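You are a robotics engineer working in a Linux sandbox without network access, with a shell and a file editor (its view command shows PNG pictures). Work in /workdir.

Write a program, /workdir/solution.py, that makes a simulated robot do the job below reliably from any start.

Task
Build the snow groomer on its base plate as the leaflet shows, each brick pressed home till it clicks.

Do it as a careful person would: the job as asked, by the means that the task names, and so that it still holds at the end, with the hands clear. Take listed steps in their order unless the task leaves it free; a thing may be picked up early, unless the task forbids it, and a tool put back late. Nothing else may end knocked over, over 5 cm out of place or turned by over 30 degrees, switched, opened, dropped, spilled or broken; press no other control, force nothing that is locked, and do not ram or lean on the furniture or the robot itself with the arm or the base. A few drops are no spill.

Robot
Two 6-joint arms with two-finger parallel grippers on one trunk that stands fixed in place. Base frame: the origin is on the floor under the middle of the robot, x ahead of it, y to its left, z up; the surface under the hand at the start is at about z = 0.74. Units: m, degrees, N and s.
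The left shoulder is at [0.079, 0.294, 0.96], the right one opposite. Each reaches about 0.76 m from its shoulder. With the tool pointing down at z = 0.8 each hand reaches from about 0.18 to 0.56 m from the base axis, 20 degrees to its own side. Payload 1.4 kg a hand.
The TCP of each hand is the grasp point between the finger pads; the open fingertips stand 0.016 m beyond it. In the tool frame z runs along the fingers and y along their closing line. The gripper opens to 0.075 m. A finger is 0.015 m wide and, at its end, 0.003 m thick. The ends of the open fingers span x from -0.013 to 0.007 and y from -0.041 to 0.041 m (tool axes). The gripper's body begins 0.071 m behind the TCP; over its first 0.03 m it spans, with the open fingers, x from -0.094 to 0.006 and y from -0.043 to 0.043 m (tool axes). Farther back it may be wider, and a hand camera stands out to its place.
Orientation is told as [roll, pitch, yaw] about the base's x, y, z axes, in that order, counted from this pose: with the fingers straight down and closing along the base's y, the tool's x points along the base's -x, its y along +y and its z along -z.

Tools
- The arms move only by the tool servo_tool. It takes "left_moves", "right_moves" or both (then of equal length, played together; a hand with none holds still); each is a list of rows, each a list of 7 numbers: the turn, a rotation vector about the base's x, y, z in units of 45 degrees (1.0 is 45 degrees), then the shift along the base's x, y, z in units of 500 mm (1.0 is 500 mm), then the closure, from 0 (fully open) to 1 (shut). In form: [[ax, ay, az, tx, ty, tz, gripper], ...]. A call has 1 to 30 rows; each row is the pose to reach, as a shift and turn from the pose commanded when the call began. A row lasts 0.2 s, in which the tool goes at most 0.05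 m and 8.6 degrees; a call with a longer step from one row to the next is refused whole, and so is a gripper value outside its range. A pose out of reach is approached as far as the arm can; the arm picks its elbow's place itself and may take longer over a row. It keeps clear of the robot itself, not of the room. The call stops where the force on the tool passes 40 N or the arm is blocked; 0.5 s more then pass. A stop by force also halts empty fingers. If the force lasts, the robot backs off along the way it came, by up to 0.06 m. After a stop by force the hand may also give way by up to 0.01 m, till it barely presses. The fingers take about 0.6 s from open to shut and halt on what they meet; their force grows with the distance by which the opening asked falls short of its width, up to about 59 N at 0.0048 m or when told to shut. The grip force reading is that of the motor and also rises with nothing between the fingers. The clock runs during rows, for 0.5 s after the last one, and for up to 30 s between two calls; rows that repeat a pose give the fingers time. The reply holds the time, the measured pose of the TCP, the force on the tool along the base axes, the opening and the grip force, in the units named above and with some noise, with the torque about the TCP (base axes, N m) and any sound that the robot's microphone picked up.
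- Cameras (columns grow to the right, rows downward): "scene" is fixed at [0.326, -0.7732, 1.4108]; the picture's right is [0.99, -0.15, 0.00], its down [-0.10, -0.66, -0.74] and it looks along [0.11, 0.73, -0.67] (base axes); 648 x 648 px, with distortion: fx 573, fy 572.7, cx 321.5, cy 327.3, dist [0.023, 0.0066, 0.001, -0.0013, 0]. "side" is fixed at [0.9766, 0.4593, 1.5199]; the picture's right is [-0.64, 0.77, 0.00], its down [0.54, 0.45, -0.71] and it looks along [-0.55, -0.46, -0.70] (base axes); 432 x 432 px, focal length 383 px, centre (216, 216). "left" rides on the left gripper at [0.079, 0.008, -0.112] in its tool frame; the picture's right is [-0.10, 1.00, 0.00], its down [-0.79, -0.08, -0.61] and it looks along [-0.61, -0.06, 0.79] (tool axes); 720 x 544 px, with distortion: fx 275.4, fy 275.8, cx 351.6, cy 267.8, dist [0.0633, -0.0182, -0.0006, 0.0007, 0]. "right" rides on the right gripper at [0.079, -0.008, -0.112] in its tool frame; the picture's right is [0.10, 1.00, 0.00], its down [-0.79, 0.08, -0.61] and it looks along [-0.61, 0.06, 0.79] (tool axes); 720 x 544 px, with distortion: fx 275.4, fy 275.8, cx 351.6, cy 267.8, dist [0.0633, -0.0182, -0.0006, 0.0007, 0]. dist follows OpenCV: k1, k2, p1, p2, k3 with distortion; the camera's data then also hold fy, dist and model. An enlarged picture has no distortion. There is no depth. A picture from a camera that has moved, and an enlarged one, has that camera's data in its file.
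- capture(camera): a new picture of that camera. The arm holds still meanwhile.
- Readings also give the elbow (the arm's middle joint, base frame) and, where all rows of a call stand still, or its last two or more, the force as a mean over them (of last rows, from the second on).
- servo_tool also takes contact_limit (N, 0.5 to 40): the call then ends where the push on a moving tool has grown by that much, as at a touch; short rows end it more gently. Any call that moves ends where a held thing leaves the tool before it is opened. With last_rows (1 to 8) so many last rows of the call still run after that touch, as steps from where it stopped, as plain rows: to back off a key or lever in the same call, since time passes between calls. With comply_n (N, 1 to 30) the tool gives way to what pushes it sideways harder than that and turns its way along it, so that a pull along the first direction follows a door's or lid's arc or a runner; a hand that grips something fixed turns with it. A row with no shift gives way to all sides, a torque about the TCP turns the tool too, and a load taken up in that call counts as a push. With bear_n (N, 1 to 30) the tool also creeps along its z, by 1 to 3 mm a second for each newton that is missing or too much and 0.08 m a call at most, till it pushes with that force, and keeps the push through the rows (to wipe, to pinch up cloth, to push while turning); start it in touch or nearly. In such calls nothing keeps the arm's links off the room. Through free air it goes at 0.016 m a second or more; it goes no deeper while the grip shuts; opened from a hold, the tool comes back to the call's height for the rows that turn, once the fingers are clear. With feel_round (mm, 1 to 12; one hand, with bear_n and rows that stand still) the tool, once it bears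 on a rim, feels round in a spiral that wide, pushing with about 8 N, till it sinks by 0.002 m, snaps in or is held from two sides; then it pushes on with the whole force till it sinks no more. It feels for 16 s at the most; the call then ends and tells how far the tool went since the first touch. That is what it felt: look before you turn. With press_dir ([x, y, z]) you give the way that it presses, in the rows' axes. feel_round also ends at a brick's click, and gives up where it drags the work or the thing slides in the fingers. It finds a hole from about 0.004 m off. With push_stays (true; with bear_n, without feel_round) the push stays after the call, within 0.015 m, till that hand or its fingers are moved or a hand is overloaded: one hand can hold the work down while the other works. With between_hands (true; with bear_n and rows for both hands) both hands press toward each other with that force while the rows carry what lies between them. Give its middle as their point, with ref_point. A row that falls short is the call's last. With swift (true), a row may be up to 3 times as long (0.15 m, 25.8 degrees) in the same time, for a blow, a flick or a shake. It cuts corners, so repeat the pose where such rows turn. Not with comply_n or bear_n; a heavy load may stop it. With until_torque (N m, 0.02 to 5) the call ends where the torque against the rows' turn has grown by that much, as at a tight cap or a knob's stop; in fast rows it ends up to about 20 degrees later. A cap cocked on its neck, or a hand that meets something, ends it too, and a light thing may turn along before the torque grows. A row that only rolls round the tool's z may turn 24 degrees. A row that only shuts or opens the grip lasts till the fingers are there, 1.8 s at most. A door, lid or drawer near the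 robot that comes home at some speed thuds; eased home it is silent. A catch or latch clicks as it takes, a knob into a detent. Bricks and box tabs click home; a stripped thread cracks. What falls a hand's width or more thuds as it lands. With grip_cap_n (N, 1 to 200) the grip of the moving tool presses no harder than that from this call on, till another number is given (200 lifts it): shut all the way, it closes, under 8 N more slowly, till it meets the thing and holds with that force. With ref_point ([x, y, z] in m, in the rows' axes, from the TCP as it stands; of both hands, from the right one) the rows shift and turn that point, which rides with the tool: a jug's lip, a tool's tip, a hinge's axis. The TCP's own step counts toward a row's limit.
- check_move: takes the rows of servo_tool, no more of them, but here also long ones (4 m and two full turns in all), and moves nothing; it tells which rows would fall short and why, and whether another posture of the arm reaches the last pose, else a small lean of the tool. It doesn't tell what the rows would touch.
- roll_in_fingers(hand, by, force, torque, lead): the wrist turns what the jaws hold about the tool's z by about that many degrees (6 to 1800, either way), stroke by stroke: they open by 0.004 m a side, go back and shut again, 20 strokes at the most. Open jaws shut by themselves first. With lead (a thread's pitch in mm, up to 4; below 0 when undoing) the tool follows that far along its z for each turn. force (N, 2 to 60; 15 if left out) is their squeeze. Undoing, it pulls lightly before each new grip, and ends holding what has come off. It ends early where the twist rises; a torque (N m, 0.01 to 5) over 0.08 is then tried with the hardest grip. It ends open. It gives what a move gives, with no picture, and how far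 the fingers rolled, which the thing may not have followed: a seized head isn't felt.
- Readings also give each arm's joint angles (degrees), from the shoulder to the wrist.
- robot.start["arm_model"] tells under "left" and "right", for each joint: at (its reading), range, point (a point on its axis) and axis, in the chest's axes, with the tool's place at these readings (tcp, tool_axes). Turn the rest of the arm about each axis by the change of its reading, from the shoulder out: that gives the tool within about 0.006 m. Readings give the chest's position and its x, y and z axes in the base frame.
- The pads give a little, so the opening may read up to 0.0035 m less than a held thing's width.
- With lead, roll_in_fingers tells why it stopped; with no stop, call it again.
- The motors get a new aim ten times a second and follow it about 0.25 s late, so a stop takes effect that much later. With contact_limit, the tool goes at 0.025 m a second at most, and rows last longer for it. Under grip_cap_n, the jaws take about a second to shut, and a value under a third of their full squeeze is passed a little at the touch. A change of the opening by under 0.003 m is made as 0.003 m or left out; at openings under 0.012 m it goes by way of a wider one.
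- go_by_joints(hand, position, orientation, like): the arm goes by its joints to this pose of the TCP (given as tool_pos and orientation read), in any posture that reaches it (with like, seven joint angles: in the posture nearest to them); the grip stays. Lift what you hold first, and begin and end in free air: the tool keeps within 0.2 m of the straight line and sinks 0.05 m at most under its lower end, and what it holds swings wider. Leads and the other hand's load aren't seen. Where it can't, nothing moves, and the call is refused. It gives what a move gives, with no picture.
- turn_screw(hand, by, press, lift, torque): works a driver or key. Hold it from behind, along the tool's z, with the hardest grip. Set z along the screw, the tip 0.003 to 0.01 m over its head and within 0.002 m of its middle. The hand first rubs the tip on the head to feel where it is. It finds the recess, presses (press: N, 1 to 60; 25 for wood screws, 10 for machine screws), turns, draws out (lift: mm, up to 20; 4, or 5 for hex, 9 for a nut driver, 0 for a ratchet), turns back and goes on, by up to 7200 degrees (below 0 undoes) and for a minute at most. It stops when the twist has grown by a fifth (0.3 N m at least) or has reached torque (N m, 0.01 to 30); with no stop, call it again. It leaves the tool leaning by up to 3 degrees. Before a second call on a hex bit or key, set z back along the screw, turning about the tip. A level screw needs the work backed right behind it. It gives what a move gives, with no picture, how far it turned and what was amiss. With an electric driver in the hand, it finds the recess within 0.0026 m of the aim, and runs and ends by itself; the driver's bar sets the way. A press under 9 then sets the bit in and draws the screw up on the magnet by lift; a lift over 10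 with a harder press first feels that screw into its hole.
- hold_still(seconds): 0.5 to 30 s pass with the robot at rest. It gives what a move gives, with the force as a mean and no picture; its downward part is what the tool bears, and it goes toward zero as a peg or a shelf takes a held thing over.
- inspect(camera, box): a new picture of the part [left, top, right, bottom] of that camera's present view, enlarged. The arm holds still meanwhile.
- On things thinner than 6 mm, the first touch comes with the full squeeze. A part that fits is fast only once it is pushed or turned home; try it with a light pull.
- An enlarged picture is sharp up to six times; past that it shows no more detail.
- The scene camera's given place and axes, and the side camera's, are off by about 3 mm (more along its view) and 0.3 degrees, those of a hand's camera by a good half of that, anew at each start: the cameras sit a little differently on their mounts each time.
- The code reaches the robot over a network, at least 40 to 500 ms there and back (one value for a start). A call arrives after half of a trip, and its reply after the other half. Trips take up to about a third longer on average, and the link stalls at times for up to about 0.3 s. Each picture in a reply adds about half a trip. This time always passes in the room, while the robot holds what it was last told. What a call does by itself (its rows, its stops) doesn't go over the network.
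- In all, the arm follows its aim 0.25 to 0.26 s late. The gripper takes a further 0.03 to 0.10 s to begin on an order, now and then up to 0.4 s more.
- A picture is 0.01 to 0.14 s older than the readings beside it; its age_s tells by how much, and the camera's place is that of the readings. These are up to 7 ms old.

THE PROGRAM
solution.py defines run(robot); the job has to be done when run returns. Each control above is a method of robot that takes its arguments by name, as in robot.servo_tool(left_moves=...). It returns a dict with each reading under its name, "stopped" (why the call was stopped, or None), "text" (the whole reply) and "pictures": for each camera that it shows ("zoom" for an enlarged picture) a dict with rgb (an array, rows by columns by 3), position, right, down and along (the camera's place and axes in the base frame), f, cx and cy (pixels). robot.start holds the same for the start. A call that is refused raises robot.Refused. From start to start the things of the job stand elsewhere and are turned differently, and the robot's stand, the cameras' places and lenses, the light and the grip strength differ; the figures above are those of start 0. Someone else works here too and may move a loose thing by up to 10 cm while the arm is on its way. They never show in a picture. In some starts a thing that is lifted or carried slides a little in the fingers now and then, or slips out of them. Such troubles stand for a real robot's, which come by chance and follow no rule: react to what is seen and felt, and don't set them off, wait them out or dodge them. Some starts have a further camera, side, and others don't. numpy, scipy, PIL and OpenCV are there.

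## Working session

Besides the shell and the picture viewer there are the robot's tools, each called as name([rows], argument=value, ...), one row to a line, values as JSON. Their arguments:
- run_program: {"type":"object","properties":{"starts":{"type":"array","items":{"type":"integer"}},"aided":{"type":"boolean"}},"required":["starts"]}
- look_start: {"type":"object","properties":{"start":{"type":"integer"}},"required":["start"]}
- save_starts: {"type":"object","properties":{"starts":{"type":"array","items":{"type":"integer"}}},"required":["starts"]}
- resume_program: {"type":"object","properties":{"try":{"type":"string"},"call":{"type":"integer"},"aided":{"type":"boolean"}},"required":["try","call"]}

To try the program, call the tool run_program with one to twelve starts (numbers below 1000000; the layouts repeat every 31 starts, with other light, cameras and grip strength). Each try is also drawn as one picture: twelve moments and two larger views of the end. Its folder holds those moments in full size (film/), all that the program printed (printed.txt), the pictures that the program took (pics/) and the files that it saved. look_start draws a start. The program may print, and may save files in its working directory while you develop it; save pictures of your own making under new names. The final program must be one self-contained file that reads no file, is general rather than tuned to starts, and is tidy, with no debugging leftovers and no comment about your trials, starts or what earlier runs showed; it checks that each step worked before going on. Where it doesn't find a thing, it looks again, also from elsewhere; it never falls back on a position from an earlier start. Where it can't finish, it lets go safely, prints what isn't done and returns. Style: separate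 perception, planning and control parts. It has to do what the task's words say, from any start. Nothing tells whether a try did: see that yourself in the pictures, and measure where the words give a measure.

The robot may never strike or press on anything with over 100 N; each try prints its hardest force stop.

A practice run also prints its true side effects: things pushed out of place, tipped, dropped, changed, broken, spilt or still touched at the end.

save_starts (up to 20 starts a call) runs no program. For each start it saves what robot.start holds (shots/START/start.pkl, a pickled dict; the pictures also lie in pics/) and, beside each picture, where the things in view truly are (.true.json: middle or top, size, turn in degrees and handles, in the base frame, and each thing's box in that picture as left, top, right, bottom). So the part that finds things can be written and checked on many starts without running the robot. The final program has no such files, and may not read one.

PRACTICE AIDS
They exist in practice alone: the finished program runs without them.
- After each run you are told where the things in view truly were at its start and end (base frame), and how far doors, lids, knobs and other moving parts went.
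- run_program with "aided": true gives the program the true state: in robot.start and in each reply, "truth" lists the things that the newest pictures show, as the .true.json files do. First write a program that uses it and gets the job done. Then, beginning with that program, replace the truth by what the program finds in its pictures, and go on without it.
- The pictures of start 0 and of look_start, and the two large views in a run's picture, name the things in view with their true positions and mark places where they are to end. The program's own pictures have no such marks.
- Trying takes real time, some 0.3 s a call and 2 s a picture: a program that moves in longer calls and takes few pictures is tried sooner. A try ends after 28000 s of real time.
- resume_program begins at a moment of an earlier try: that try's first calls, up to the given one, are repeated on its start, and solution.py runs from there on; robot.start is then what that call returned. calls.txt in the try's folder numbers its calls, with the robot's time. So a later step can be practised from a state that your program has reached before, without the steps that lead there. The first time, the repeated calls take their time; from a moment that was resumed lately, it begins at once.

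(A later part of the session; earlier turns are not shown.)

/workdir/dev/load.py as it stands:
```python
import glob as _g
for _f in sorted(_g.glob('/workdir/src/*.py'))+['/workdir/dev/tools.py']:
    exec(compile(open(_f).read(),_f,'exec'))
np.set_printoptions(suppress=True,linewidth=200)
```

```bash
cd /workdir && cat src/i_work.py
```

```text
# ======================================================================================
# Control: taking, setting down and pressing home
# ======================================================================================

@dataclass
class Load:
    brick: Brick
    grasp: Grasp
    held: np.ndarray        # the brick's pose in the tool's frame
    score: float = 1.0
    seen: bool = True


class Hand(Arm):
    """An arm with its skills. Each looks before it acts, checks the outcome and raises Mishap if that is wrong."""

    def __init__(self, link, name, world):
        super().__init__(link, name)
        self.world, self.load, self.parked = world, None, False

    def hold(self, load):
        self.load, self.world.in_hand = load, load and load.brick

    def mounted(self, view):
        view = super().mounted(view)
        if self.load:
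            view.hand_mask |= covered(view, [(self.load.brick.shape, view.tool @ self.load.held)], 0.003)
        return view

    # ---- getting about

    def checked(self, reply):
        if self.load and ("left the tool" in reply["text"] or self.opening < self.load.grasp.width - 0.006):
            brick = self.load.brick
            brick.pose = self.pose @ self.load.held
            self.world.dropped.append(brick)
            self.hold(None)
            raise Mishap(f"the {brick.shape} slipped out of the {self}")
        return reply

    def go(self, goal, over=0.012):
        """Goes up, across and down to the goal, clear of all known things."""
        points = hand_points(0.03, OPEN)
        if self.load:
            points = np.r_[points, apply(self.load.held, footing(self.load.brick.shape))]
        self.parked = False
        poses = route(self.model, self.pose, goal, points, self.world, over)
        if self.checked(self.move(*poses, row_shift=0.026 if self.load else self.ROW_SHIFT))["stopped"]:
            raise Mishap(f"the {self} was stopped on its way")

    def park(self):
        if not self.parked:
            self.go(stance(self.model, 25 * np.sign(self.model.base[1]), 0.24, 0.26, 15), 0.04)
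            self.parked = True

    def rise(self, height):
        return self.checked(self.move(within_reach(self.model, raised(self.pose, height)), row_shift=0.015))

    def lower(self, goal, short):
        """Goes down to the goal gently; tells whether something held it up by more than `short`."""
        for limit in (10, 18):
            if not self.checked(self.move(goal, row_shift=0.005, contact_limit=limit))["stopped"] or self.force[2] > 6:
                break
        return (self.pose - goal)[2, 3] > short

    # ---- taking

    def aim(self, pose, grasp, locate):
        """Hovers over a thing till a look confirms where it is; returns its pose as this hand sees it."""
        over = 0.016 if grasp.touch else 0.028
        self.set_opening(grasp.opening)
        self.go(raised(pose @ grasp.approach, over + 0.008))
        for span in (0.016, 0.005, 0.004):
            pose = locate(pose, span)
            hover = raised(pose @ grasp.approach, over)
            if span < 0.01 and np.linalg.norm((hover - self.pose)[:2, 3]) < 0.003:
                break
            self.move(hover)
        return pose

    def straddle(self, pose, grasp, locate):
        """Sets the fingertips down on the face beside two rows of studs; returns the thing's pose then."""
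        target = pose @ grasp.approach
        self.move(raised(target, -0.0025), row_shift=0.005)
        for _ in range(6):
            pose = locate(pose, 0.004)
            target = pose @ grasp.approach
            miss = (self.pose - target)[:3, 3]
            if miss[2] < 0.0012 and abs(miss @ target[:3, 1]) < 0.0022 and np.linalg.norm(miss[:2]) < 0.003:
                return pose
            target = shifted(target, miss * [0.3, 0.3, 0])
            self.move(raised(self.pose, 0.01), raised(target, 0.01), raised(target, -0.0025), row_shift=0.005)
        self.rise(0.03)
        raise Mishap(f"the {self} doesn't get its fingertips down beside the studs")

    def take(self, pose, grasp, locate):
        """Shuts the fingers on a thing that `locate` finds near this pose; returns its pose in the tool's frame."""
        pose = self.aim(pose, grasp, locate)
        if grasp.touch:
            pose = self.straddle(pose, grasp, locate)
        elif self.lower(pose @ grasp.approach, 0.0045):
            self.rise(0.03)
            raise Mishap(f"the {self} touched something on its way down")
        self.grip(0)
        width = self.opening
        if not -0.0042 < width - grasp.width < 0.002:
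            self.grip(grasp.opening)
            self.rise(0.035)
            raise Mishap(f"the {self} shut at {width * 1000:.0f} mm instead of {grasp.width * 1000:.0f} mm")
        held = inv(self.pose) @ pose @ grasp.approach @ inv(grasp.pose)
        held[1, 3] = inv(grasp.pose)[1, 3]
        return held

    def pick(self, brick, grasp):
        world, shape = self.world, brick.shape

        def locate(pose, span):
            view = self.look(apply(pose, shape.outline * (1 + (span + 0.004) / shape.half.min() * np.r_[1, 1, 0])), 150)
            pose, score = fit_near(view, shape, pose, span, world.things(brick))
            if score < 0.45:
                world.loose.remove(brick)
                raise Mishap(f"the {shape} isn't where it was")
            world.place(brick, pose)
            return pose

        held = self.take(brick.pose, grasp, locate)
        world.loose.remove(brick)
        self.hold(Load(brick, grasp, held))
        self.rise(0.03)
        self.look_at_load()

    def look_at_load(self, more=NO_POINTS):
        """Measures how the brick sits in the fingers, in a view that also shows the further points."""
        load = self.load
        view = self.look(np.r_[apply(self.pose @ load.held, load.brick.shape.outline * 1.3), more], 150)
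        held, score = fit_held(view, load.brick.shape, load.held, load.score)
        load.seen = score > 0.35
        if load.seen:
            load.held, load.score = held, score
        return view

    # ---- setting down

    def let_go(self, opening):
        """Opens while it still pushes lightly, so that the fingers don't prise up what they held."""
        self.hold(None)
        self.grip(opening)
        self.rise(0.042)

    def put_down(self):
        load = self.load
        self.checked(self.bear(4, 7))
        self.world.place(load.brick, self.pose @ load.held)
        self.world.loose.append(load.brick)
        self.let_go(load.grasp.opening)

    def put(self, goal):
        self.go(raised(goal, 0.03) @ inv(self.load.held))
        self.look_at_load()
        if self.lower(goal @ inv(self.load.held), 0.01):
            self.rise(0.03)
            raise Mishap(f"something is in the way of the {self.load.brick.shape}")
        self.put_down()

    # ---- the plate

    def locate_plate(self, guesses, span, view=None, others=()):
        world = self.world
        view = view or self.look(apply(guesses[0], BASE_PLATE.corners), 300)
        pose, score = fit_model(view, world.model(), guesses, [*others, *world.bricks()], span)
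        world.plate_lost = score < (0.5 if span > 0.004 else 0.35)
        if world.plate_lost:
            raise Mishap("the base plate isn't where it was")
        world.plate = world.level(pose)
        return pose

    def track_plate(self, pose, span):
        return self.locate_plate([pose], 0.6 * span)

    def drag(self, grasp, goal):
        """Slides the plate over the mat by two rows of its studs."""
        world = self.world
        held = self.take(world.plate, grasp, self.track_plate)
        slack = inv(world.plate) @ self.pose @ held
        reply = self.move(*(plate_path(world.plate, goal, 9)[1:] @ slack @ inv(held)), row_shift=0.012)
        world.plate = world.level(self.pose @ held)
        self.ease()
        self.let_go(grasp.opening)
        self.locate_plate([world.plate], 0.008)
        if reply["stopped"]:
            raise Mishap("the base plate didn't slide all the way")

    # ---- the model

    def tamp(self, poke, hard):
        """Presses on the model with the shut fingertips."""
        plate = self.aim(self.world.plate, poke, self.track_plate)
        self.lower(plate @ poke.pose, 0)
        self.bear(30, 14)
        if hard and self.link.bricks_home < len(self.world.built):
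            self.shove()
        self.ease()
        self.rise(0.02)
        self.set_opening(OPEN)
        self.rise(0.025)

    def check_seat(self, seat, tolerance):
        """Looks whether a built brick is in its seat; if it isn't, it counts as loose again."""
        world = self.world
        view = self.look(apply(world.plate, BASE_PLATE.corners), 300)
        plate = self.locate_plate([world.plate], 0.009, view)
        others = [(shape, plate @ pose) for shape, pose in world.model(seat)]
        pose, score = fit_near(view, seat.shape, plate @ seat.pose, 0.005, others + world.bricks())
        if score < 0.3 or misplacement(seat.shape, inv(plate @ seat.pose) @ pose) > tolerance:
            world.built.remove(seat)
            world.dropped.append(Brick(seat.shape, pose))
            raise Mishap(f"the {seat.shape} isn't in its seat")


def misplacement(shape, error, axes=3):
    """How far this pose takes the worst socket of a brick from its stud; with two axes, only sideways."""
    sockets = shape.studs * [1, 1, 0]
    return np.linalg.norm((apply(error, sockets) - sockets)[:, :axes], axis=1).max()


class Insertion:
    """Brings the brick in a hand over its place, lines it up by sight and presses it onto the studs."""

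    HOVER = STUD_HEIGHT + 0.003
    NEAR, WIDE = 0.003, 0.009       # how far from where it is thought to be the plate is looked for
    FEEL = (6, 8, 4, 8, 6, 8)       # widths of the searches for the studs, mm

    def __init__(self, hand, seat, place):
        self.hand, self.world, self.seat, self.place = hand, hand.world, seat, place
        self.load, self.plate = hand.load, hand.world.plate
        self.touched = False

    @property
    def clicked(self):
        return self.hand.link.bricks_home > len(self.world.built)

    def tool_for(self, shift):
        """The tool's pose with the brick shifted so from its place, in the plate's axes."""
        return self.plate @ shifted(self.place, shift) @ inv(self.load.held)

    def measure(self, span=NEAR):
        """Looks at brick and plate in one picture; returns the brick's pose from its place."""
        reach = 0.045 if span == self.NEAR else 0.11
        around = (self.place[:2, 3] + box_points((-reach, -reach), (reach, reach))).clip(-BASE_PLATE.half, BASE_PLATE.half)
        view = self.hand.look_at_load(apply(self.plate, np.c_[around, [THIN] * len(around)]))
        if not self.load.seen:
            raise Mishap(f"the {self.seat.shape} doesn't show in the {self.hand} as it should")
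        brick, guesses = view.tool @ self.load.held, [self.plate]
        if self.touched and span == self.WIDE:
            guesses.append(raised(brick, -0.001) @ inv(self.place))       # the plate may have gone along with the brick
        self.plate = self.hand.locate_plate(guesses, span, view, [(self.seat.shape, brick)])
        return inv(self.plate @ self.place) @ brick

    def measure_anew(self):
        self.measure(self.WIDE)
        return self.measure()

    def offset(self, error):
        return misplacement(self.seat.shape, error, 2)

    def finger_room(self, opening):
        return spare_room(built_before(self.seat), self.place @ inv(self.load.held), self.load.grasp, opening).min()

    def way_in(self):
        """The shift at which the brick is over its neighbours and clear of their walls."""
        blocks, foot = built_before(self.seat), apply(raised(self.place, self.HOVER), footing(self.seat.shape))
        asides = sorted(box_points((-0.003, -0.003), (0.003, 0.003), 0.0029), key=np.linalg.norm)
        aside = max(asides, key=lambda a: min(blocks.room(foot + np.r_[a, 0]).min().round(4), 0.0028))
        return np.r_[aside, self.HOVER + max(blocks.lift(foot, 0.012), 0)]

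    def approach(self):
        hand, shift = self.hand, self.way_in()
        hand.go(self.tool_for(shift + UP * 0.013))
        self.measure(self.WIDE)
        if self.finger_room(self.load.grasp.release) < -0.0015:
            raise Mishap(f"the {self.seat.shape} sits in the fingers so that they would meet the model")
        for _ in range(3):
            if shift[2] > self.HOVER + 0.004:
                hand.checked(hand.move(self.tool_for(shift + UP * 0.004), row_shift=0.006))
                self.measure()
            if not hand.lower(self.tool_for(np.r_[shift[:2], self.HOVER]), 0.0045):
                return
            hand.rise(0.014)
            self.measure(self.WIDE)
        hand.rise(0.03)
        raise Mishap(f"the {self.seat.shape} touches something on its way in")

    def line_up(self, error):
        """Brings the brick about over its studs. The joints stick, so a small miss is only partly made up for."""
        hand = self.hand
        for _ in range(4):
            askew = self.offset(frame(rotation=error[:3, :3])) > 0.0004 or tilt_of(error) > np.radians(1.2)
            if self.offset(error) < 0.0013 and not askew:
                break
            goal = self.tool_for(UP * np.clip(error[2, 3], self.HOVER - 0.001, self.HOVER + 0.002))
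            hand.checked(hand.move(between(hand.pose, goal, 0.75), row_shift=0.006))
            error = self.measure()

    def push(self):
        self.touched = True
        self.hand.checked(self.hand.bear(30, 14))

    def relax(self):
        self.hand.checked(self.hand.bear(4, 8, comply_n=1))

    def feel(self, width):
        self.hand.checked(self.hand.bear(25, 5, feel_round=width))

    def on_studs(self, error):
        return error[2, 3] < 0.0025 and self.offset(error) < 0.0012 or error[2, 3] < 0.0034 and self.offset(error) < 0.0006

    def engage(self):
        """Gets the brick's sockets onto the studs and pushes it down; tells whether that worked."""
        error = self.measure()
        for width in self.FEEL:
            self.line_up(error)
            self.push()
            if self.clicked or self.on_studs(self.measure_anew()):
                return True
            self.relax()
            self.feel(width)
            if self.clicked:
                return True
            error = self.measure_anew()
            if not self.on_studs(error):
                self.relax()
                self.hand.rise(0.008)
                error = self.measure_anew()
            if self.on_studs(error):
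                self.push()
                return True
        return False

    def run(self):
        hand, grasp = self.hand, self.load.grasp
        self.approach()
        try:
            engaged = self.engage()
        except Mishap:
            if not (hand.load and self.touched):
                raise
            engaged = True      # it may hold on the studs, and lifting it would lift the plate
            self.push()
        if not engaged:
            hand.rise(0.04)
            raise Mishap(f"the {self.seat.shape} doesn't go onto its studs")
        self.relax()
        self.world.plate = self.world.level(hand.pose @ self.load.held @ inv(self.place))
        hand.let_go(grasp.opening if self.finger_room(grasp.opening) > 0 else grasp.release)
        self.world.built.append(self.seat)
        hand.check_seat(self.seat, 0.007)
```

```bash
cd /workdir && cat src/j_job.py dev/trace.py dev/x_var.py
```

```text
# ======================================================================================
# The job
# ======================================================================================

class Job:
    PATIENCE = 10       # mishaps before it gives up

    def __init__(self, robot):
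        link = Link(robot)
        self.world = World()
        self.hands = [Hand(link, name, self.world) for name in ("right", "left")]
        self.fixed = [Camera(link, name) for name in ("scene", "side") if name in robot.start["pictures"]]
        self.planner = Planner([hand.model for hand in self.hands], self.world)
        self.active = self.hands[0]

    def use(self, hand):
        """Gives the table to one hand, or to none."""
        for other in self.hands:
            if other is not hand:
                other.park()
        self.active = hand or self.active
        return hand

    def calibrate(self):
        """Each hand looks at the plate from several postures, which tells where it truly is for given readings."""
        world, sightings = self.world, []

        def sight(hand, pose, wides):
            hand.go(pose, 0.06)
            wides.append(hand.look())
            found = find_plate(hand, wides[-1], world)
            if found:
                plate, view = found
                sightings.append(Sighting(hand.model, view.q, view.read, inv(view.pose) @ plate))
                world.plate = calibrate(sightings)
                world.table = world.plate[2, 3]
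            return found

        views = [camera.lens for camera in self.fixed]
        for hand in self.hands:
            self.use(hand)
            wides, inward = [], -np.sign(hand.model.base[1])
            if not any(sight(hand, stance(hand.model, inward * azimuth, radius, 0.3, 25), wides)
                       for azimuth, radius in ((0, 0.22), (20, 0.3), (35, 0.36), (-15, 0.36))):
                raise Mishap(f"the {hand} finds no base plate")
            for pose in calibration_poses(hand.model, world.plate, 5):
                sight(hand, pose, wides)
            hand.model.tips = find_fingertips(wides, hand.model.mount, hand.opening)
            world.plate = calibrate(sightings)
            hand.model.leeway = np.array([0.03, 0.03, 0.01, 0.02, 0.02, 0.2])
            self.look_round(hand, stance(hand.model, 0, 0.22, 0.32, 22), own_side=True)
            views += map(hand.placed, wides)
        if scatter(sightings, world.plate) > 0.005:
            raise Mishap("the sightings of the base plate don't agree")
        return views

    def compare_shades(self, views):
        """Glare and shadows mislead in any one view, so black, grey and white are told apart over many."""
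        for view in views:
            for brick, shade in shades_in(view, self.world.lookalikes(), self.world.table).items():
                brick.shades.append(shade)
        self.world.name_by_shade()

    def look_round(self, camera, pose=None, own_side=False):
        """Brings the world up to date with what one camera sees."""
        world = self.world
        self.use(None if pose is None else camera)
        if pose is not None:
            camera.go(pose, 0.04)
        wide = camera.look()
        colours = Colours(wide, world.table)
        world.mat.add(wide, colours, world.table)
        if world.plate_lost:
            found = find_plate(camera, wide, world)
            if not found:
                return
            world.plate, world.plate_lost, self.planner.site = world.level(found[0]), False, None
        world.loose[:] = [brick for brick in world.loose if not is_gone(wide, colours, brick.shape, brick.pose)]
        finds = find_bricks(camera, wide, colours, world, lambda spot: not own_side or spot[1] * camera.model.base[1] > -0.005)
        world.add(finds)

    def take_stock(self):
        """Looks from one place after another till the plate and all bricks that are still needed are found."""
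        hands = sorted(self.hands, key=lambda hand: hand is not self.active)
        places = [(hand, stance(hand.model, 0, 0.22, 0.32, 22)) for hand in hands] + [(camera, None) for camera in self.fixed]
        places += [(hand, stance(hand.model, -np.sign(hand.model.base[1]) * azimuth, radius, height, tilt))
                   for radius, height, tilt in ((0.38, 0.24, 35), (0.24, 0.18, 5), (0.48, 0.16, 40))
                   for hand in hands for azimuth in (25, -5, -30)]
        for camera, pose in places:
            self.look_round(camera, pose)
            if not self.world.plate_lost and not self.world.missing():
                return

    def seek_dropped(self):
        """Looks for a brick that got away near where it last was."""
        world, hand = self.world, self.active
        brick = world.dropped.pop()
        hand.set_opening(OPEN)
        hand.rise(0.03)
        view = hand.look(apply(brick.pose, box_points((-0.07, -0.07, -0.04), (0.07, 0.07, 0))), 200)
        find = find_stray(view, brick.shape, brick.pose, world)
        if find:
            world.place(brick, find.pose)
            world.loose.append(brick)

    def hand_for(self, hold):
        return self.use(next(hand for hand in self.hands if hand.model is hold.arm))

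    def carry_out(self, step):
        hand = self.hand_for(step.hold)
        if step.brick is None:
            hand.drag(step.hold.grasp, step.goal)
            return
        hand.pick(step.brick, step.hold.grasp)
        if step.seat:
            Insertion(hand, step.seat, step.goal).run()
        else:
            self.put(hand, step.goal)

    def put(self, hand, goal):
        try:
            hand.put(goal)
        except Mishap:
            if hand.load:
                self.planner.bad_spots = np.r_[self.planner.bad_spots, [goal[:3, 3]]]
            raise

    def set_aside(self, hand):
        load = hand.load
        grasp = replace(load.grasp, pose=inv(load.held), approach=inv(load.held))
        load.brick.pose = self.world.level(hand.pose @ load.held)
        step = self.planner.set_aside(load.brick, Hold(0, hand.model, grasp))
        if not step:
            raise Mishap(f"there is no room for the {load.brick.shape}")
        self.put(self.use(hand), step.goal)

    @property
    def unclicked(self):
        return len(self.world.built) - self.active.link.bricks_home

    def press_home(self, thorough):
        """Presses on the newest brick or, if thorough, on one after another, till every built brick has clicked."""
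        seats = self.world.built[::-1] if thorough else self.world.built[-1:]
        for hard, seat in itertools.product((False, True), seats):
            for hold in self.planner.tamps(seat)[:3 if hard else 1] if self.unclicked > 0 else ():
                if self.unclicked > 0:
                    self.hand_for(hold).tamp(hold.grasp, hard)
                if self.unclicked > 0 and self.world.on_top(seat):
                    self.active.check_seat(seat, 0.0025)

    def recover(self, doubt):
        """Frees the hands and makes sure of where things are."""
        world = self.world
        if world.plate_lost:
            self.take_stock()
        for hand in self.hands:
            if hand.load:
                self.set_aside(hand)
        while world.dropped:
            self.seek_dropped()
        if doubt or any(seat.shape in world.missing() for seat in world.to_build()[:1]):
            self.take_stock()

    def build(self):
        world, doubt, mishaps, rounds = self.world, False, 0, 0
        for _ in range(120):
            step = None
            try:
                self.recover(doubt)
                doubt = False
                if self.unclicked > 0:
                    self.press_home(rounds < 2 or not world.to_build())
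                    rounds += self.unclicked > 0
                if not world.to_build():
                    return
                step = self.planner.next_step()
                if step is None:
                    self.planner.site = None
                    raise Mishap("no way on is seen")
                self.carry_out(step)
            except Mishap as mishap:
                print(mishap)
                doubt, mishaps = True, mishaps + 1
                if step:
                    self.planner.shun(step)
                if mishaps > self.PATIENCE:
                    return

    def prepare(self):
        for _ in range(3):
            try:
                views = self.calibrate()
                if self.world.missing():
                    self.take_stock()
                self.compare_shades(views)
                return True
            except Mishap as mishap:
                print(mishap)
        return False

    def finish(self):
        """Frees the hands, takes them away and tells what isn't done."""
        for hand in self.hands:
            try:
                if hand.load:
                    hand.lower(raised(hand.pose, self.world.table - (hand.pose @ hand.load.held)[2, 3]), 0)
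                    hand.put_down()
                hand.park()
            except Mishap as mishap:
                print(mishap)
        for seat in self.world.to_build():
            print(f"not done: the {seat.shape} of step {seat.step}")
        if self.unclicked > 0:
            print(f"not done: {self.unclicked} of the bricks on the plate didn't click")

    def run(self):
        if self.prepare():
            self.build()
        self.finish()


def run(robot):
    Job(robot).run()


# ---- dev-only tracing (appended to the solution in practice builds)
import pickle, time, traceback, resource
TRACE = open('trace.txt', 'w') if __name__ != 'offline' else None
LOG = []
def say(*a):
    print('[%d]' % (len(LOG) - 1), *a, file=TRACE, flush=True)
def fmt(T, n=1): return ' '.join('%.*f' % (n, x) for x in np.r_[T[:3, 3] * 1e3, np.degrees(rotvec(T))])
def tilt_name(g): return '%d/%d%s%s' % (round(np.degrees(np.arcsin(np.clip(-g.pose[2, 0], -1, 1)))), round(g.width * 1e3), 't' * g.touch, 'k' * (not np.allclose(g.pose, g.approach)))
def wrap_method(cls, name, before=None, after=None):
    old = getattr(cls, name) if cls else globals()[name]
    def new(*a, **k):
        if before: before(*a, **k)
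        r = old(*a, **k)
        if after: after(r, *a, **k)
        return r
    if cls: setattr(cls, name, new)
    else: globals()[name] = new
def _strip(r): return {k: ({c: {x: y for x, y in p.items() if x != 'rgb'} for c, p in v.items()} if k == 'pictures' else v) for k, v in r.items()}
def _logged(r, self, name, **a):
    LOG.append((name, a, _strip(r)))
    if len(LOG) % 100 == 0: pickle.dump(LOG, open('log.pkl', 'wb'))
    extra = [x[:110] for x in r['text'].split('\n') if not x.startswith(('left_', 'right_', 'chest', 'time_s', 'right joints', 'left joints', 'taken', 'stops so far', 'stopped in')) and 'has an f, cx' not in x]
    if extra or r['stopped']: say('      ~', {k: v for k, v in a.items() if 'moves' not in k and k != 'press_dir'}, (r['stopped'] or '').split('hand): ')[-1].split('; the comm')[0].replace('the force on the tool changed by as much as was asked', 'contact'), *extra)
wrap_method(Link, '__init__', after=lambda r, self, robot: LOG.append(('start', {}, _strip(robot.start))))
wrap_method(Link, 'call', after=_logged)
wrap_method(Job, 'carry_out', before=lambda self, s: say('STEP', 'drag' if s.brick is None else ('BUILD ' if s.seat else 'relay ') + s.brick.shape.name, [h.name for h in self.hands if h.model is s.hold.arm][0], tilt_name(s.hold.grasp), 'cost %.1f' % s.cost, 'from', np.round((s.brick.pose if s.brick else self.world.plate)[:2, 3], 3), 'to', np.round(s.goal[:2, 3], 3), 't=%.0f' % self.hands[0].link.readings['time_s']))
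wrap_method(None, 'fit_near', after=lambda r, view, shape, pose, span, others: say('   near %.2f' % r[1], fmt(inv(pose) @ r[0])))
wrap_method(None, 'fit_held', after=lambda r, view, shape, held, sure: (gap(held, r[0])[0] > .0007 or gap(held, r[0])[1] > .015 or r[1] < .55) and say('   held %.2f' % r[1], fmt(inv(held) @ r[0])))
_sc = [0]
wrap_method(None, 'fit_model', after=lambda r, view, parts, poses, others=(), span=.006: (_sc.__setitem__(0, r[1]), (span > .004 or r[1] < .6) and say('   model %.2f' % r[1], fmt(inv(poses[0]) @ r[0]))))
wrap_method(Insertion, 'measure', after=lambda r, self, span=0: say('   E', fmt(r), '| off %.2f' % (1e3 * self.offset(r)), 'sc %.2f %.2f' % (self.load.score, _sc[0]), 'F', *self.hand.force))
wrap_method(Arm, 'bear', after=lambda r, self, force, rows, **k: (force > 5 or k) and say('   bear', force, *('%s=%s' % (a[:4], b) for a, b in k.items()), 'F', *self.force, 'T', *self.reading('wrist_torque'), 'dt %.1f' % (r['time_s'] - [x[2]['time_s'] for x in LOG[:-1] if 'time_s' in x[2]][-1])))
wrap_method(Hand, 'take', after=lambda r, self, pose, grasp, locate: say('   shut %.1f' % (self.opening * 1e3), fmt(inv(grasp.pose) @ inv(r))))
wrap_method(Hand, 'tamp', before=lambda self, poke, hard: say('TAMP', self.name, (poke.pose[:3, 3] * 1e3).round(), tilt_name(poke), 'hard' * hard), after=lambda r, self, poke, hard: say('   short', len(self.world.built) - self.link.bricks_home))
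wrap_method(None, 'misplacement', after=lambda r, shape, error, axes=3: axes == 3 and say('   seat %.1f' % (r * 1e3)))
wrap_method(None, 'scatter', after=lambda r, *a: say('   scatter %.1f' % (r * 1e3)))
wrap_method(None, 'find_stray', after=lambda r, view, shape, last, world: say('STRAY', shape, r and ('%.2f' % r.score, fmt(inv(last) @ r.pose))))
wrap_method(Job, 'finish', after=lambda r, self: say('FINISH built', len(self.world.built), 'home', self.active.link.bricks_home, 't=%.0f' % self.active.link.readings['time_s'], 'plate', fmt(self.world.plate)))
wrap_method(Insertion, 'run', after=lambda r, self: say('   DONE short', len(self.world.built) - self.hand.link.bricks_home, 'q', np.degrees(self.hand.q).round()))
wrap_method(World, 'add', after=lambda r, self, finds: say('   found', ', '.join('%s %.2f/%.1f' % (f.shape.name.replace(' brick', ''), f.score, f.shade) for f in finds), '| missing', len(self.missing())))
wrap_method(Job, 'calibrate', after=lambda r, self: [say('CAL', h.name, np.degrees(h.model.values[:9]).round(1).tolist(), (h.model.values[9:] * 1e3).round(1).tolist(), 'tips', h.model.tips is not None, 'table %.4f' % self.world.table) for h in self.hands])
wrap_method(Job, 'compare_shades', after=lambda r, self, views: [say('SHADE', b.shape.colour, b.pose[:2, 3].round(2), '%.2f' % np.median(b.shades), *np.sort(b.shades).round(1)) for b in self.world.lookalikes()])
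wrap_method(Mishap, '__init__', before=lambda self, *a: say('MISHAP', *a))
_run = run
def run(robot):
    t = time.process_time()
    try:
        _run(robot)
    except Exception:
        say(traceback.format_exc()); raise
    finally:
        say('END cpu %.0f' % (time.process_time() - t), 'MB', resource.getrusage(0).ru_maxrss // 1000)
        pickle.dump(LOG, open('log.pkl', 'wb'))

_rng = np.random.default_rng(int(time.time() * 1000) % 100000)
def _push(self):
    self.touched = True
    self.hand.checked(self.hand.bear(30, 14, **({'comply_n': 2} if _rng.random() < .5 else {})))
def _relax(self):
    self.hand.checked(self.hand.bear(6, 8) if _rng.random() < .4 else self.hand.bear(4, 8, comply_n=1))
Insertion.push, Insertion.relax = _push, _relax
_feel = Insertion.feel
Insertion.feel = lambda self, width: _feel(self, int(_rng.choice([4, 6, 8])))
```

```bash
cd /workdir && cat dev/show.sh dev/pics.py dev/moves.py; ls runs | tail -12; for s in 66 67 68 69 63; do echo == $s; grep -n -E "MISHAP|FINISH" runs/019_start$s/trace.txt | head -14; done
```

```text
#!/bin/bash
# usage: show.sh RUN_START [from [to]]  -- compact trace
f=$(ls -d /workdir/runs/$1*)/trace.txt
awk -F'[][]' -v a=${2:-0} -v b=${3:-99999} '$2+0>=a && $2+0<=b' $f | grep -v "${SKIP:-held 0.[6-9]\|model 0.[6-9]\|near 0.[6-9]}" | sed "s/  */ /g; s/~ {.bear_n[^}]*}/~/; s/it sank and bears again, or is held from two sides/SANK/; s/ T -\?[0-9][^d]*dt/ dt/; s/the \(left\|right\) tool went since the first touch/went/; s/ | off/ off/; s/ sc / s /" | cut -c1-${W:-130}
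import sys
exec(open('/workdir/dev/load.py').read()); import pickle; exec(open('/workdir/dev/logs.py').read())
L=load_log(sys.argv[1]); ims=[]
for i in map(int,sys.argv[2:]):
    c=list(L[i][2]['pictures'])[0]
    im=cv2.imread(pic_path(L,i,c)); im=cv2.resize(im,(540,408)); cv2.putText(im,str(i),(5,25),0,0.8,(0,255,255),2); ims.append(im)
while len(ims)%3: ims.append(0*ims[0])
cv2.imwrite('/tmp/m.png',np.vstack([np.hstack(ims[i:i+3]) for i in range(0,len(ims),3)]))
exec(open('/workdir/dev/load.py').read()); import pickle; exec(open('/workdir/dev/logs.py').read())
def show(run,a,b):
    L=load_log(run);S=L[0][2];prev={}
    for i,(n,k,r) in enumerate(L):
        if n!='servo_tool': continue
        h='left' if 'left_moves' in k else 'right'
        T=read_pose(r,h);base=np.array([.06,.3 if h=='left' else -.3]);e=unit(np.r_[T[:2,3]-base,0]);t=np.cross(UP,e);B=np.array([e,t,UP])
        row=np.array(k[h+'_moves'][-1]);F=B@r[h+'_contact_force'];M=B@r[h+'_wrist_torque']
        if a<=i<=b and h in prev:
            d=B@(T-prev[h])[:3,3]*1e3;w=np.degrees(B@rotvec(T@inv(prev[h])))
            print(i,'bear%-3s'%k.get('bear_n','') if 'bear_n' in k else 'grip   ' if abs(row[6]-prev[h+'g'])>.01 else '       ','cmd',*('%5.1f'%x for x in B@row[3:6]*500),*('%4.1f'%x for x in B@row[:2+1]*45),'| went',*('%5.1f'%x for x in d),*('%4.1f'%x for x in w),'| F',*('%5.1f'%x for x in F),*('%5.2f'%x for x in M),str(r.get('heard',''))[:20])
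        prev[h]=T;prev[h+'g']=row[6]
import sys
for j in range(1,len(sys.argv),3): show(sys.argv[j],int(sys.argv[j+1]),int(sys.argv[j+2]));print()
018_start36
018_start37
018_start40
018_start53
019_start62
019_start63
019_start64
019_start65
019_start66
019_start67
019_start68
019_start69
== 66
297:[409] MISHAP the yellow 1x2 brick isn't where it was
302:[418] MISHAP the yellow 1x2 brick isn't where it was
307:[426] MISHAP the yellow 1x2 brick isn't where it was
330:[504] MISHAP no way on is seen
353:[578] MISHAP no way on is seen
376:[650] MISHAP no way on is seen
399:[723] MISHAP no way on is seen
422:[801] MISHAP no way on is seen
445:[875] MISHAP no way on is seen
468:[950] MISHAP no way on is seen
491:[1023] MISHAP no way on is seen
492:[1024] FINISH built 7 home 7 t=1917 plate 461.9 -124.1 744.4 0.0 0.0 91.4
== 67
514:[728] MISHAP the base plate isn't where it was
553:[792] MISHAP the base plate isn't where it was
594:[857] MISHAP the base plate isn't where it was
629:[913] MISHAP the base plate isn't where it was
654:[949] MISHAP the base plate isn't where it was
693:[1009] MISHAP the base plate isn't where it was
715:[1046] MISHAP the base plate isn't where it was
750:[1100] MISHAP the base plate isn't where it was
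785:[1154] MISHAP the base plate isn't where it was
802:[1179] MISHAP the base plate isn't where it was
881:[1362] MISHAP the base plate isn't where it was
882:[1363] FINISH built 11 home 10 t=2491 plate 478.2 -180.6 738.4 0.0 0.0 146.8
== 68
296:[444] MISHAP the base plate isn't where it was
342:[520] MISHAP the base plate isn't where it was
382:[639] MISHAP the base plate isn't where it was
417:[757] MISHAP the base plate isn't where it was
452:[875] MISHAP the base plate isn't where it was
485:[992] MISHAP the base plate isn't where it was
520:[1110] MISHAP the base plate isn't where it was
555:[1228] MISHAP the base plate isn't where it was
590:[1346] MISHAP the base plate isn't where it was
625:[1464] MISHAP the base plate isn't where it was
660:[1582] MISHAP the base plate isn't where it was
661:[1584] FINISH built 9 home 6 t=3231 plate 489.3 -63.1 740.2 0.0 0.0 178.7
== 69
41:[106] MISHAP the grey 2x4 brick isn't where it was
251:[386] MISHAP the black 2x4 brick doesn't show in the left hand as it should
293:[442] MISHAP the yellow 2x4 slope isn't in its seat
305:[464] MISHAP the yellow 2x4 slope isn't where it was
330:[520] MISHAP the base plate isn't where it was
335:[621] MISHAP the base plate isn't where it was
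340:[722] MISHAP the base plate isn't where it was
345:[823] MISHAP the base plate isn't where it was
350:[924] MISHAP the base plate isn't where it was
353:[1024] MISHAP the base plate isn't where it was
356:[1124] MISHAP the base plate isn't where it was
361:[1225] MISHAP the base plate isn't where it was
362:[1226] FINISH built 5 home 3 t=2212 plate 467.8 -108.2 740.1 0.0 0.0 84.9
== 63
29:[64] MISHAP something is in the way of the orange round brick
106:[175] MISHAP the base plate isn't where it was
138:[215] MISHAP the yellow 2x4 slope isn't in its seat
159:[252] MISHAP the base plate isn't where it was
349:[521] MISHAP the black 2x4 brick isn't where it was
663:[950] FINISH built 15 home 15 t=1770 plate 455.0 62.6 739.5 -0.0 -0.0 -139.8
```

```bash
cd /workdir && W=150 dev/show.sh 019_start68 330 460 | tail -90
```

```text
[331] E -0.4 1.0 11.1 0.1 -0.3 0.2 off 1.10 s 0.64 0.71 F -1.5 -0.3 0.5
[332] bear 30 comp=2 F -0.3 -1.1 28.4 dt 4.0
[333] E -0.7 0.5 4.3 -1.3 -0.1 -0.5 off 0.90 s 0.61 0.74 F -0.3 -1.1 28.4
[334] E -0.9 0.4 4.6 -1.8 -0.7 -0.7 off 1.06 s 0.65 0.70 F -0.3 -1.1 28.4
[335] bear 4 comp=1 F -0.6 0.0 5.2 dt 5.9
[336] ~ SANK went: [0.0, -0.0002, -0.0003] heard: click
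[336] bear 25 feel=6 F -0.4 -1.5 4.7 dt 3.7
[337] bear 4 comp=1 F 4.0 0.4 7.6 dt 2.2
[340] seat 1.3
[340] DONE short 0 q [26. 60. 52. 68. 90. 34.]
[340] STEP relay yellow 1x2 brick right 40/16 cost 4.5 from [0.614 0.015] to [0.45 0.03] t=652
[346] shut 14.7 -2.0 0.1 0.4 0.0 -0.4 -0.2
[354] STEP BUILD yellow 1x2 brick right 0/32 cost 0.0 from [0.452 0.032] to [0.024 0.032] t=675
[360] shut 30.9 0.9 -0.1 -0.2 -0.3 0.3 0.2
[364] E 0.9 3.3 25.8 0.2 1.5 -0.2 off 3.41 s 0.61 0.77 F 1.1 -0.3 0.9
[366] E -1.5 0.0 4.5 -0.2 -1.1 -0.0 off 1.47 s 0.65 0.73 F 3.8 0.7 -1.2
[368] E 2.0 1.2 8.8 -0.3 -1.1 -0.2 off 2.36 s 0.62 0.74 F -4.5 -0.6 0.3
[370] E 0.9 -0.2 8.8 -0.1 -0.5 0.1 off 0.92 s 0.61 0.73 F -3.1 -0.2 -0.5
[371] bear 30 F 2.8 -0.8 29.9 dt 4.0
[372] E 0.3 -0.6 5.2 0.5 0.2 -0.4 off 0.70 s 0.60 0.76 F 2.8 -0.8 29.9
[373] E 0.5 -0.6 5.0 0.4 0.1 -0.5 off 0.83 s 0.63 0.73 F 2.8 -0.8 29.9
[374] bear 6 F 1.9 -0.2 8.8 dt 5.9
[375] ~ SANK went: [-0.0021, 0.0004, -0.0042] heard: click
[375] bear 25 feel=8 F -4.3 -2.0 3.4 dt 12.1
[376] bear 4 comp=1 F 0.0 -2.0 5.6 dt 2.2
[379] seat 0.4
[379] DONE short 0 q [19. 52. 66. 62. 90. 27.]
[379] STEP BUILD red 2x6 brick right 0/32 cost 0.8 from [ 0.49 -0.438] to [0. 0.] t=724
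[385] shut 30.6 -1.2 -0.0 -1.0 -0.1 -0.0 0.2
[390] E -4.0 -1.0 38.9 0.1 0.4 -0.0 off 4.12 s 0.72 0.71 F -4.4 -1.6 -0.8
[392] E -2.0 0.3 26.6 0.5 -0.2 -0.0 off 2.07 s 0.72 0.68 F -4.1 -2.5 0.6
[394] E -4.0 -2.1 7.8 0.1 -0.0 -0.0 off 4.55 s 0.74 0.66 F -1.1 -0.6 1.8
[396] E -1.8 -0.6 4.3 0.2 -0.3 -0.0 off 1.87 s 0.74 0.67 F 3.9 2.0 0.5
[398] E 0.1 0.4 4.3 0.0 -0.1 -0.0 off 0.46 s 0.71 0.67 F 4.0 1.3 -0.9
[399] ~ heard: click
[399] bear 30 comp=2 F 1.4 5.5 29.8 dt 4.2
[400] ~ heard: pop
[400] bear 4 comp=1 F 3.6 2.8 6.8 dt 2.3
[401] ~ {} heard: pop
[403] seat 0.9
[403] DONE short 2 q [ 28. 55. 59. 63. 89. -54.]
[403] TAMP right [ 0. -0. 65.] 0/0t 
[409] bear 30 F 1.8 -5.6 29.6 dt 3.4
[411] ~ {} heard: click
[412] short 1
[413] seat 1.1
[413] TAMP right [24. 32. 65.] 0/0t 
[419] bear 30 F -1.0 -5.5 28.9 dt 3.4
[422] short 1
[423] seat 0.3
[423] TAMP right [ 24. -32. 65.] 0/0t 
[429] bear 30 F 0.5 -4.5 30.2 dt 3.4
[432] short 1
[433] seat 0.2
[433] TAMP right [-16. 56. 46.] 0/0t 
[439] bear 30 F 2.2 -1.0 30.2 dt 3.4
[442] short 1
[442] TAMP right [-33. -49. 46.] 0/0t 
[444] model 0.35 -0.4 -15.2 -1.4 0.0 -0.3 3.4
[444] MISHAP the base plate isn't where it was
[448] model 0.57 -2.8 -3.2 -0.2 -1.7 2.8 -0.4
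[450] found grey round 0.63/0.1 | missing 0
[452] found | missing 0
[452] TAMP right [ 0. -0. 65.] 0/0t 
[458] bear 30 F 1.3 -3.8 28.7 dt 3.4
```

```bash
cd /workdir && python3 - <<'E'
import pickle
L=pickle.load(open('runs/019_start68/log.pkl','rb'))
for i in range(396,470):
    n,k,r=L[i]
    if r.get('pictures') and n!='servo_tool': print(i,n,list(r['pictures']),end='; ')
E
python3 dev/pics.py 019_start68 398 403 413 433 436 438 444 448 455; python3 dev/moves.py 019_start68 397 446
```

```text
396 inspect ['zoom']; 398 inspect ['zoom']; 403 inspect ['zoom']; 405 inspect ['zoom']; 407 inspect ['zoom']; 413 inspect ['zoom']; 415 inspect ['zoom']; 417 inspect ['zoom']; 423 inspect ['zoom']; 425 inspect ['zoom']; 427 inspect ['zoom']; 433 inspect ['zoom']; 435 inspect ['zoom']; 437 inspect ['zoom']; 444 inspect ['zoom']; 447 capture ['right']; 448 inspect ['zoom']; 449 inspect ['zoom']; 450 inspect ['zoom']; 452 capture ['right']; 454 inspect ['zoom']; 456 inspect ['zoom']; 462 inspect ['zoom']; 464 inspect ['zoom']; 466 inspect ['zoom']; 397         cmd  -0.8  -0.1   1.3 -0.0 -0.3 -0.1 | went  -2.2  -0.3   0.2  0.1 -0.3 -0.1 | F   4.2  -0.4  -0.9  0.00  0.00  0.01 
399 bear30  cmd   0.0   0.0   0.0  0.0  0.0  0.0 | went  -3.2  -1.4 -12.4 -0.1  0.9 -0.1 | F   3.5   4.5  29.8  0.10  0.57 -0.07 click
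400 bear4   cmd   0.0   0.0   0.0  0.0  0.0  0.0 | went   3.3   2.7   6.6  0.1 -2.1  0.3 | F   4.4   1.1   6.8 -0.02  0.43 -0.04 pop
401 grip    cmd   0.0   0.0   0.0  0.0  0.0  0.0 | went   0.2  -0.2   0.7 -0.1 -0.0  0.1 | F  -2.9  -0.2   0.0 -0.01 -0.01 -0.01 pop
402         cmd  -0.4  -0.0  42.1  0.0 -0.0  0.0 | went   0.4   2.3  34.6  0.7 -0.2  0.0 | F  -0.5   0.0  -1.3 -0.00 -0.01  0.02 
404 grip    cmd   1.9  -3.1   6.6  4.0  2.4 -134.9 | went   2.5  -3.0   8.3  3.9  2.0 -134.4 | F  -1.7  -0.7  -0.6  0.00 -0.02  0.05 
406         cmd  -1.1  -1.4 -11.7  0.4  0.3 -0.7 | went  -1.4  -0.6  -8.7  0.1  0.3 -0.7 | F   0.2   0.1   2.0 -0.02  0.01  0.02 
408         cmd   0.3  -0.7 -20.0  0.3  0.0 -0.1 | went  -0.3  -0.3 -19.8  0.2 -0.1 -0.2 | F   1.4  -0.4   3.2  0.02  0.05  0.01 
409 bear30  cmd   0.0   0.0   0.0  0.0  0.0  0.0 | went  -3.5   2.3  -8.1  2.0  0.7 -0.2 | F  -0.6  -5.8  29.6  0.06  0.15  0.02 
410         cmd   0.0   0.0  19.7  0.0  0.0  0.0 | went   3.2  -0.7   6.5 -0.4 -0.7  0.1 | F  -1.4  -2.6  11.6  0.10  0.05  0.02 
411         cmd  -0.2   0.0  20.1  0.0 -0.0  0.0 | went  -0.6  -0.4  10.8 -1.0  0.2  0.1 | F   3.1  -1.2  -1.2  0.03 -0.00 -0.01 click
412 grip    cmd  -0.2   0.0  25.1  0.0 -0.0  0.0 | went   0.8  -1.1  23.7 -0.2  0.4 -0.2 | F   0.4  -0.1  -1.0 -0.00 -0.01 -0.02 
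414 grip    cmd -35.6 -15.7  -6.8 -0.6 -0.6  0.7 | went -36.1 -14.4  -5.1 -0.5 -0.6  0.1 | F   4.2  -0.6  -0.5  0.03 -0.01 -0.04 
416         cmd   0.8  -3.4 -11.5 -0.1  0.2  0.3 | went   0.8  -4.1  -9.2 -0.4 -0.2  0.5 | F  -3.8   0.3   0.3  0.03  0.01 -0.03 
418         cmd  -0.1   0.6 -19.0  0.2  0.5 -0.2 | went   0.0   0.1 -18.1  0.0  0.3 -0.0 | F   0.2  -0.7   0.3  0.01  0.02 -0.04 
419 bear30  cmd   0.0   0.0   0.0  0.0  0.0  0.0 | went  -3.8   2.1  -9.0  1.9  0.7  0.5 | F  -3.0  -4.7  28.9 -0.04  0.04  0.06 
420         cmd   0.0   0.0  19.3  0.0  0.0  0.0 | went   3.5  -0.9   7.1 -0.4 -0.8  0.1 | F  -1.3  -2.1   9.2 -0.00 -0.03  0.02 
421         cmd  -0.1   0.0  20.1 -0.0 -0.0 -0.0 | went   0.2  -2.0  13.0 -0.9  0.3 -0.1 | F  -1.0  -0.1  -1.3  0.03 -0.01  0.02 
422 grip    cmd  -0.2   0.0  25.1  0.0 -0.0  0.0 | went   0.9  -0.7  25.4 -0.3 -0.3 -0.4 | F   3.9   0.5  -0.9  0.01  0.01 -0.01 
424 grip    cmd  35.8  56.9 -10.2  0.2 -0.0 -0.1 | went  36.4  58.3  -7.5  0.1  0.1  0.1 | F  -5.0   0.6   0.6  0.01  0.03  0.01 
426         cmd   0.1  -2.7 -12.8  0.2  0.2 -0.4 | went  -0.5  -2.4 -11.5  0.1  0.4 -0.3 | F   0.7   0.7   1.0  0.01  0.03  0.02 
428         cmd   0.6  -0.5 -17.7  0.1 -0.3 -0.2 | went  -0.6  -0.6 -17.5  0.5 -0.3 -0.4 | F   4.4  -1.5   5.8 -0.07  0.05  0.00 
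429 bear30  cmd   0.0   0.0   0.0  0.0  0.0  0.0 | went  -3.5   2.0  -8.1  1.3  0.5 -0.1 | F  -1.7  -4.2  30.2 -0.32  0.08 -0.02 
430         cmd   0.0   0.0  20.1  0.0 -0.0 -0.0 | went   3.3  -0.7   7.2 -0.4 -0.8  0.1 | F  -2.4  -0.4   7.7 -0.02  0.03  0.02 
431         cmd  -0.2   0.0  20.1 -0.0 -0.0  0.0 | went  -0.5  -0.9  11.8 -0.7  0.2  0.1 | F   0.5  -0.2  -1.8  0.02  0.02  0.03 
432 grip    cmd  -0.2   0.0  25.1  0.0 -0.0 -0.0 | went   2.8  -1.1  25.1 -0.3  0.2 -0.2 | F  -2.1   0.1  -0.8  0.00  0.00 -0.04 
434 grip    cmd  -0.2 -95.0 -29.5 -1.5 -0.9 45.6 | went  -1.4 -93.8 -26.1 -1.7 -1.2 45.3 | F  -0.6  -0.6   0.9 -0.05  0.01 -0.02 
436         cmd   0.7  -3.4 -14.5  0.0  0.7  0.1 | went   0.4  -2.9 -16.3 -0.0  0.9  0.2 | F  -6.1   0.2  -0.3 -0.00 -0.01 -0.02 
438         cmd   0.6  -0.4 -14.4  0.0 -0.1 -0.1 | went   1.3  -1.2 -12.9  0.1 -0.1 -0.1 | F   0.1   1.0   0.2 -0.02 -0.00 -0.01 
439 bear30  cmd   0.0   0.0   0.0  0.0  0.0  0.0 | went  -3.6   0.9 -26.7  0.8  1.0  0.2 | F   1.8  -1.6  30.2 -0.11  0.01  0.04 
440         cmd   0.0   0.0  20.1  0.0  0.0  0.0 | went   2.6  -0.5   4.9 -0.1 -0.9  0.0 | F   0.0   0.5   9.8 -0.01 -0.05 -0.07 
441         cmd  -0.2   0.0  20.1 -0.0 -0.0 -0.0 | went   0.0  -0.2  11.4 -0.3  0.1 -0.0 | F  -0.5  -0.2  -1.1  0.06 -0.04 -0.01 
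442 grip    cmd  -0.2   0.0  25.1  0.0 -0.0  0.0 | went   1.6  -1.2  26.2 -0.7 -0.0 -0.2 | F  -2.9  -0.8   0.0 -0.01 -0.02  0.02 
443 grip    cmd  68.2  81.4  11.2 -2.5 -0.6 135.0 | went  65.6  82.4  13.1 -2.0 -0.4 134.8 | F   1.2   0.1   0.2 -0.03  0.01 -0.03 
445         cmd -213.1 -203.4 217.6 20.7 -11.4 -110.4 | went -211.5 -202.8 217.0 20.6 -11.6 -109.6 | F   0.3  -0.8  -1.2 -0.00 -0.02  0.04 
446         cmd -39.2  -7.7  30.0  4.6 -2.3 -14.9 | went -39.3  -7.4  30.4  4.7 -2.4 -15.0 | F   0.4   0.1  -2.3  0.03  0.01  0.03 
Traceback (most recent call last):
  File "/workdir/dev/pics.py", line 5, in <module>
    c=list(L[i][2]['pictures'])[0]
      ~~~~~~~~~~~~~~~~~~~~~~~~~^^^
IndexError: list index out of range
```

```bash
cd /workdir && python3 dev/pics.py 019_start68 398 403 433 437 444 448 && W=120 dev/show.sh 019_start68 460 522 | tail -40
```

```text
[461] short 1
[462] seat 0.3
[462] TAMP right [24. 32. 65.] 0/0t 
[468] bear 30 F 1.0 -3.4 29.6 dt 3.5
[471] short 1
[472] seat 0.7
[472] TAMP right [ 24. -32. 65.] 0/0t 
[478] bear 30 F 1.8 -3.8 29.2 dt 3.5
[481] short 1
[482] seat 0.3
[482] TAMP right [-16. 56. 46.] 0/0t 
[488] bear 30 F 3.0 -0.7 29.9 dt 3.4
[491] short 1
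[491] TAMP right [-32. -14. 47.] 20/0t 
[497] bear 30 F -5.0 -4.1 29.5 dt 3.4
[500] short 1
[500] TAMP right [86. -6. 46.] 0/0t 
[506] bear 30 F 0.1 -4.8 29.3 dt 3.4
[509] short 1
[510] seat 0.4
[510] TAMP right [-77. -0. 47.] 30/0t 
[516] bear 30 F -7.7 -3.2 26.8 dt 3.5
[519] short 1
[520] model 0.12 0.7 8.4 2.6 4.9 -1.3 -5.5
[520] MISHAP the base plate isn't where it was
```

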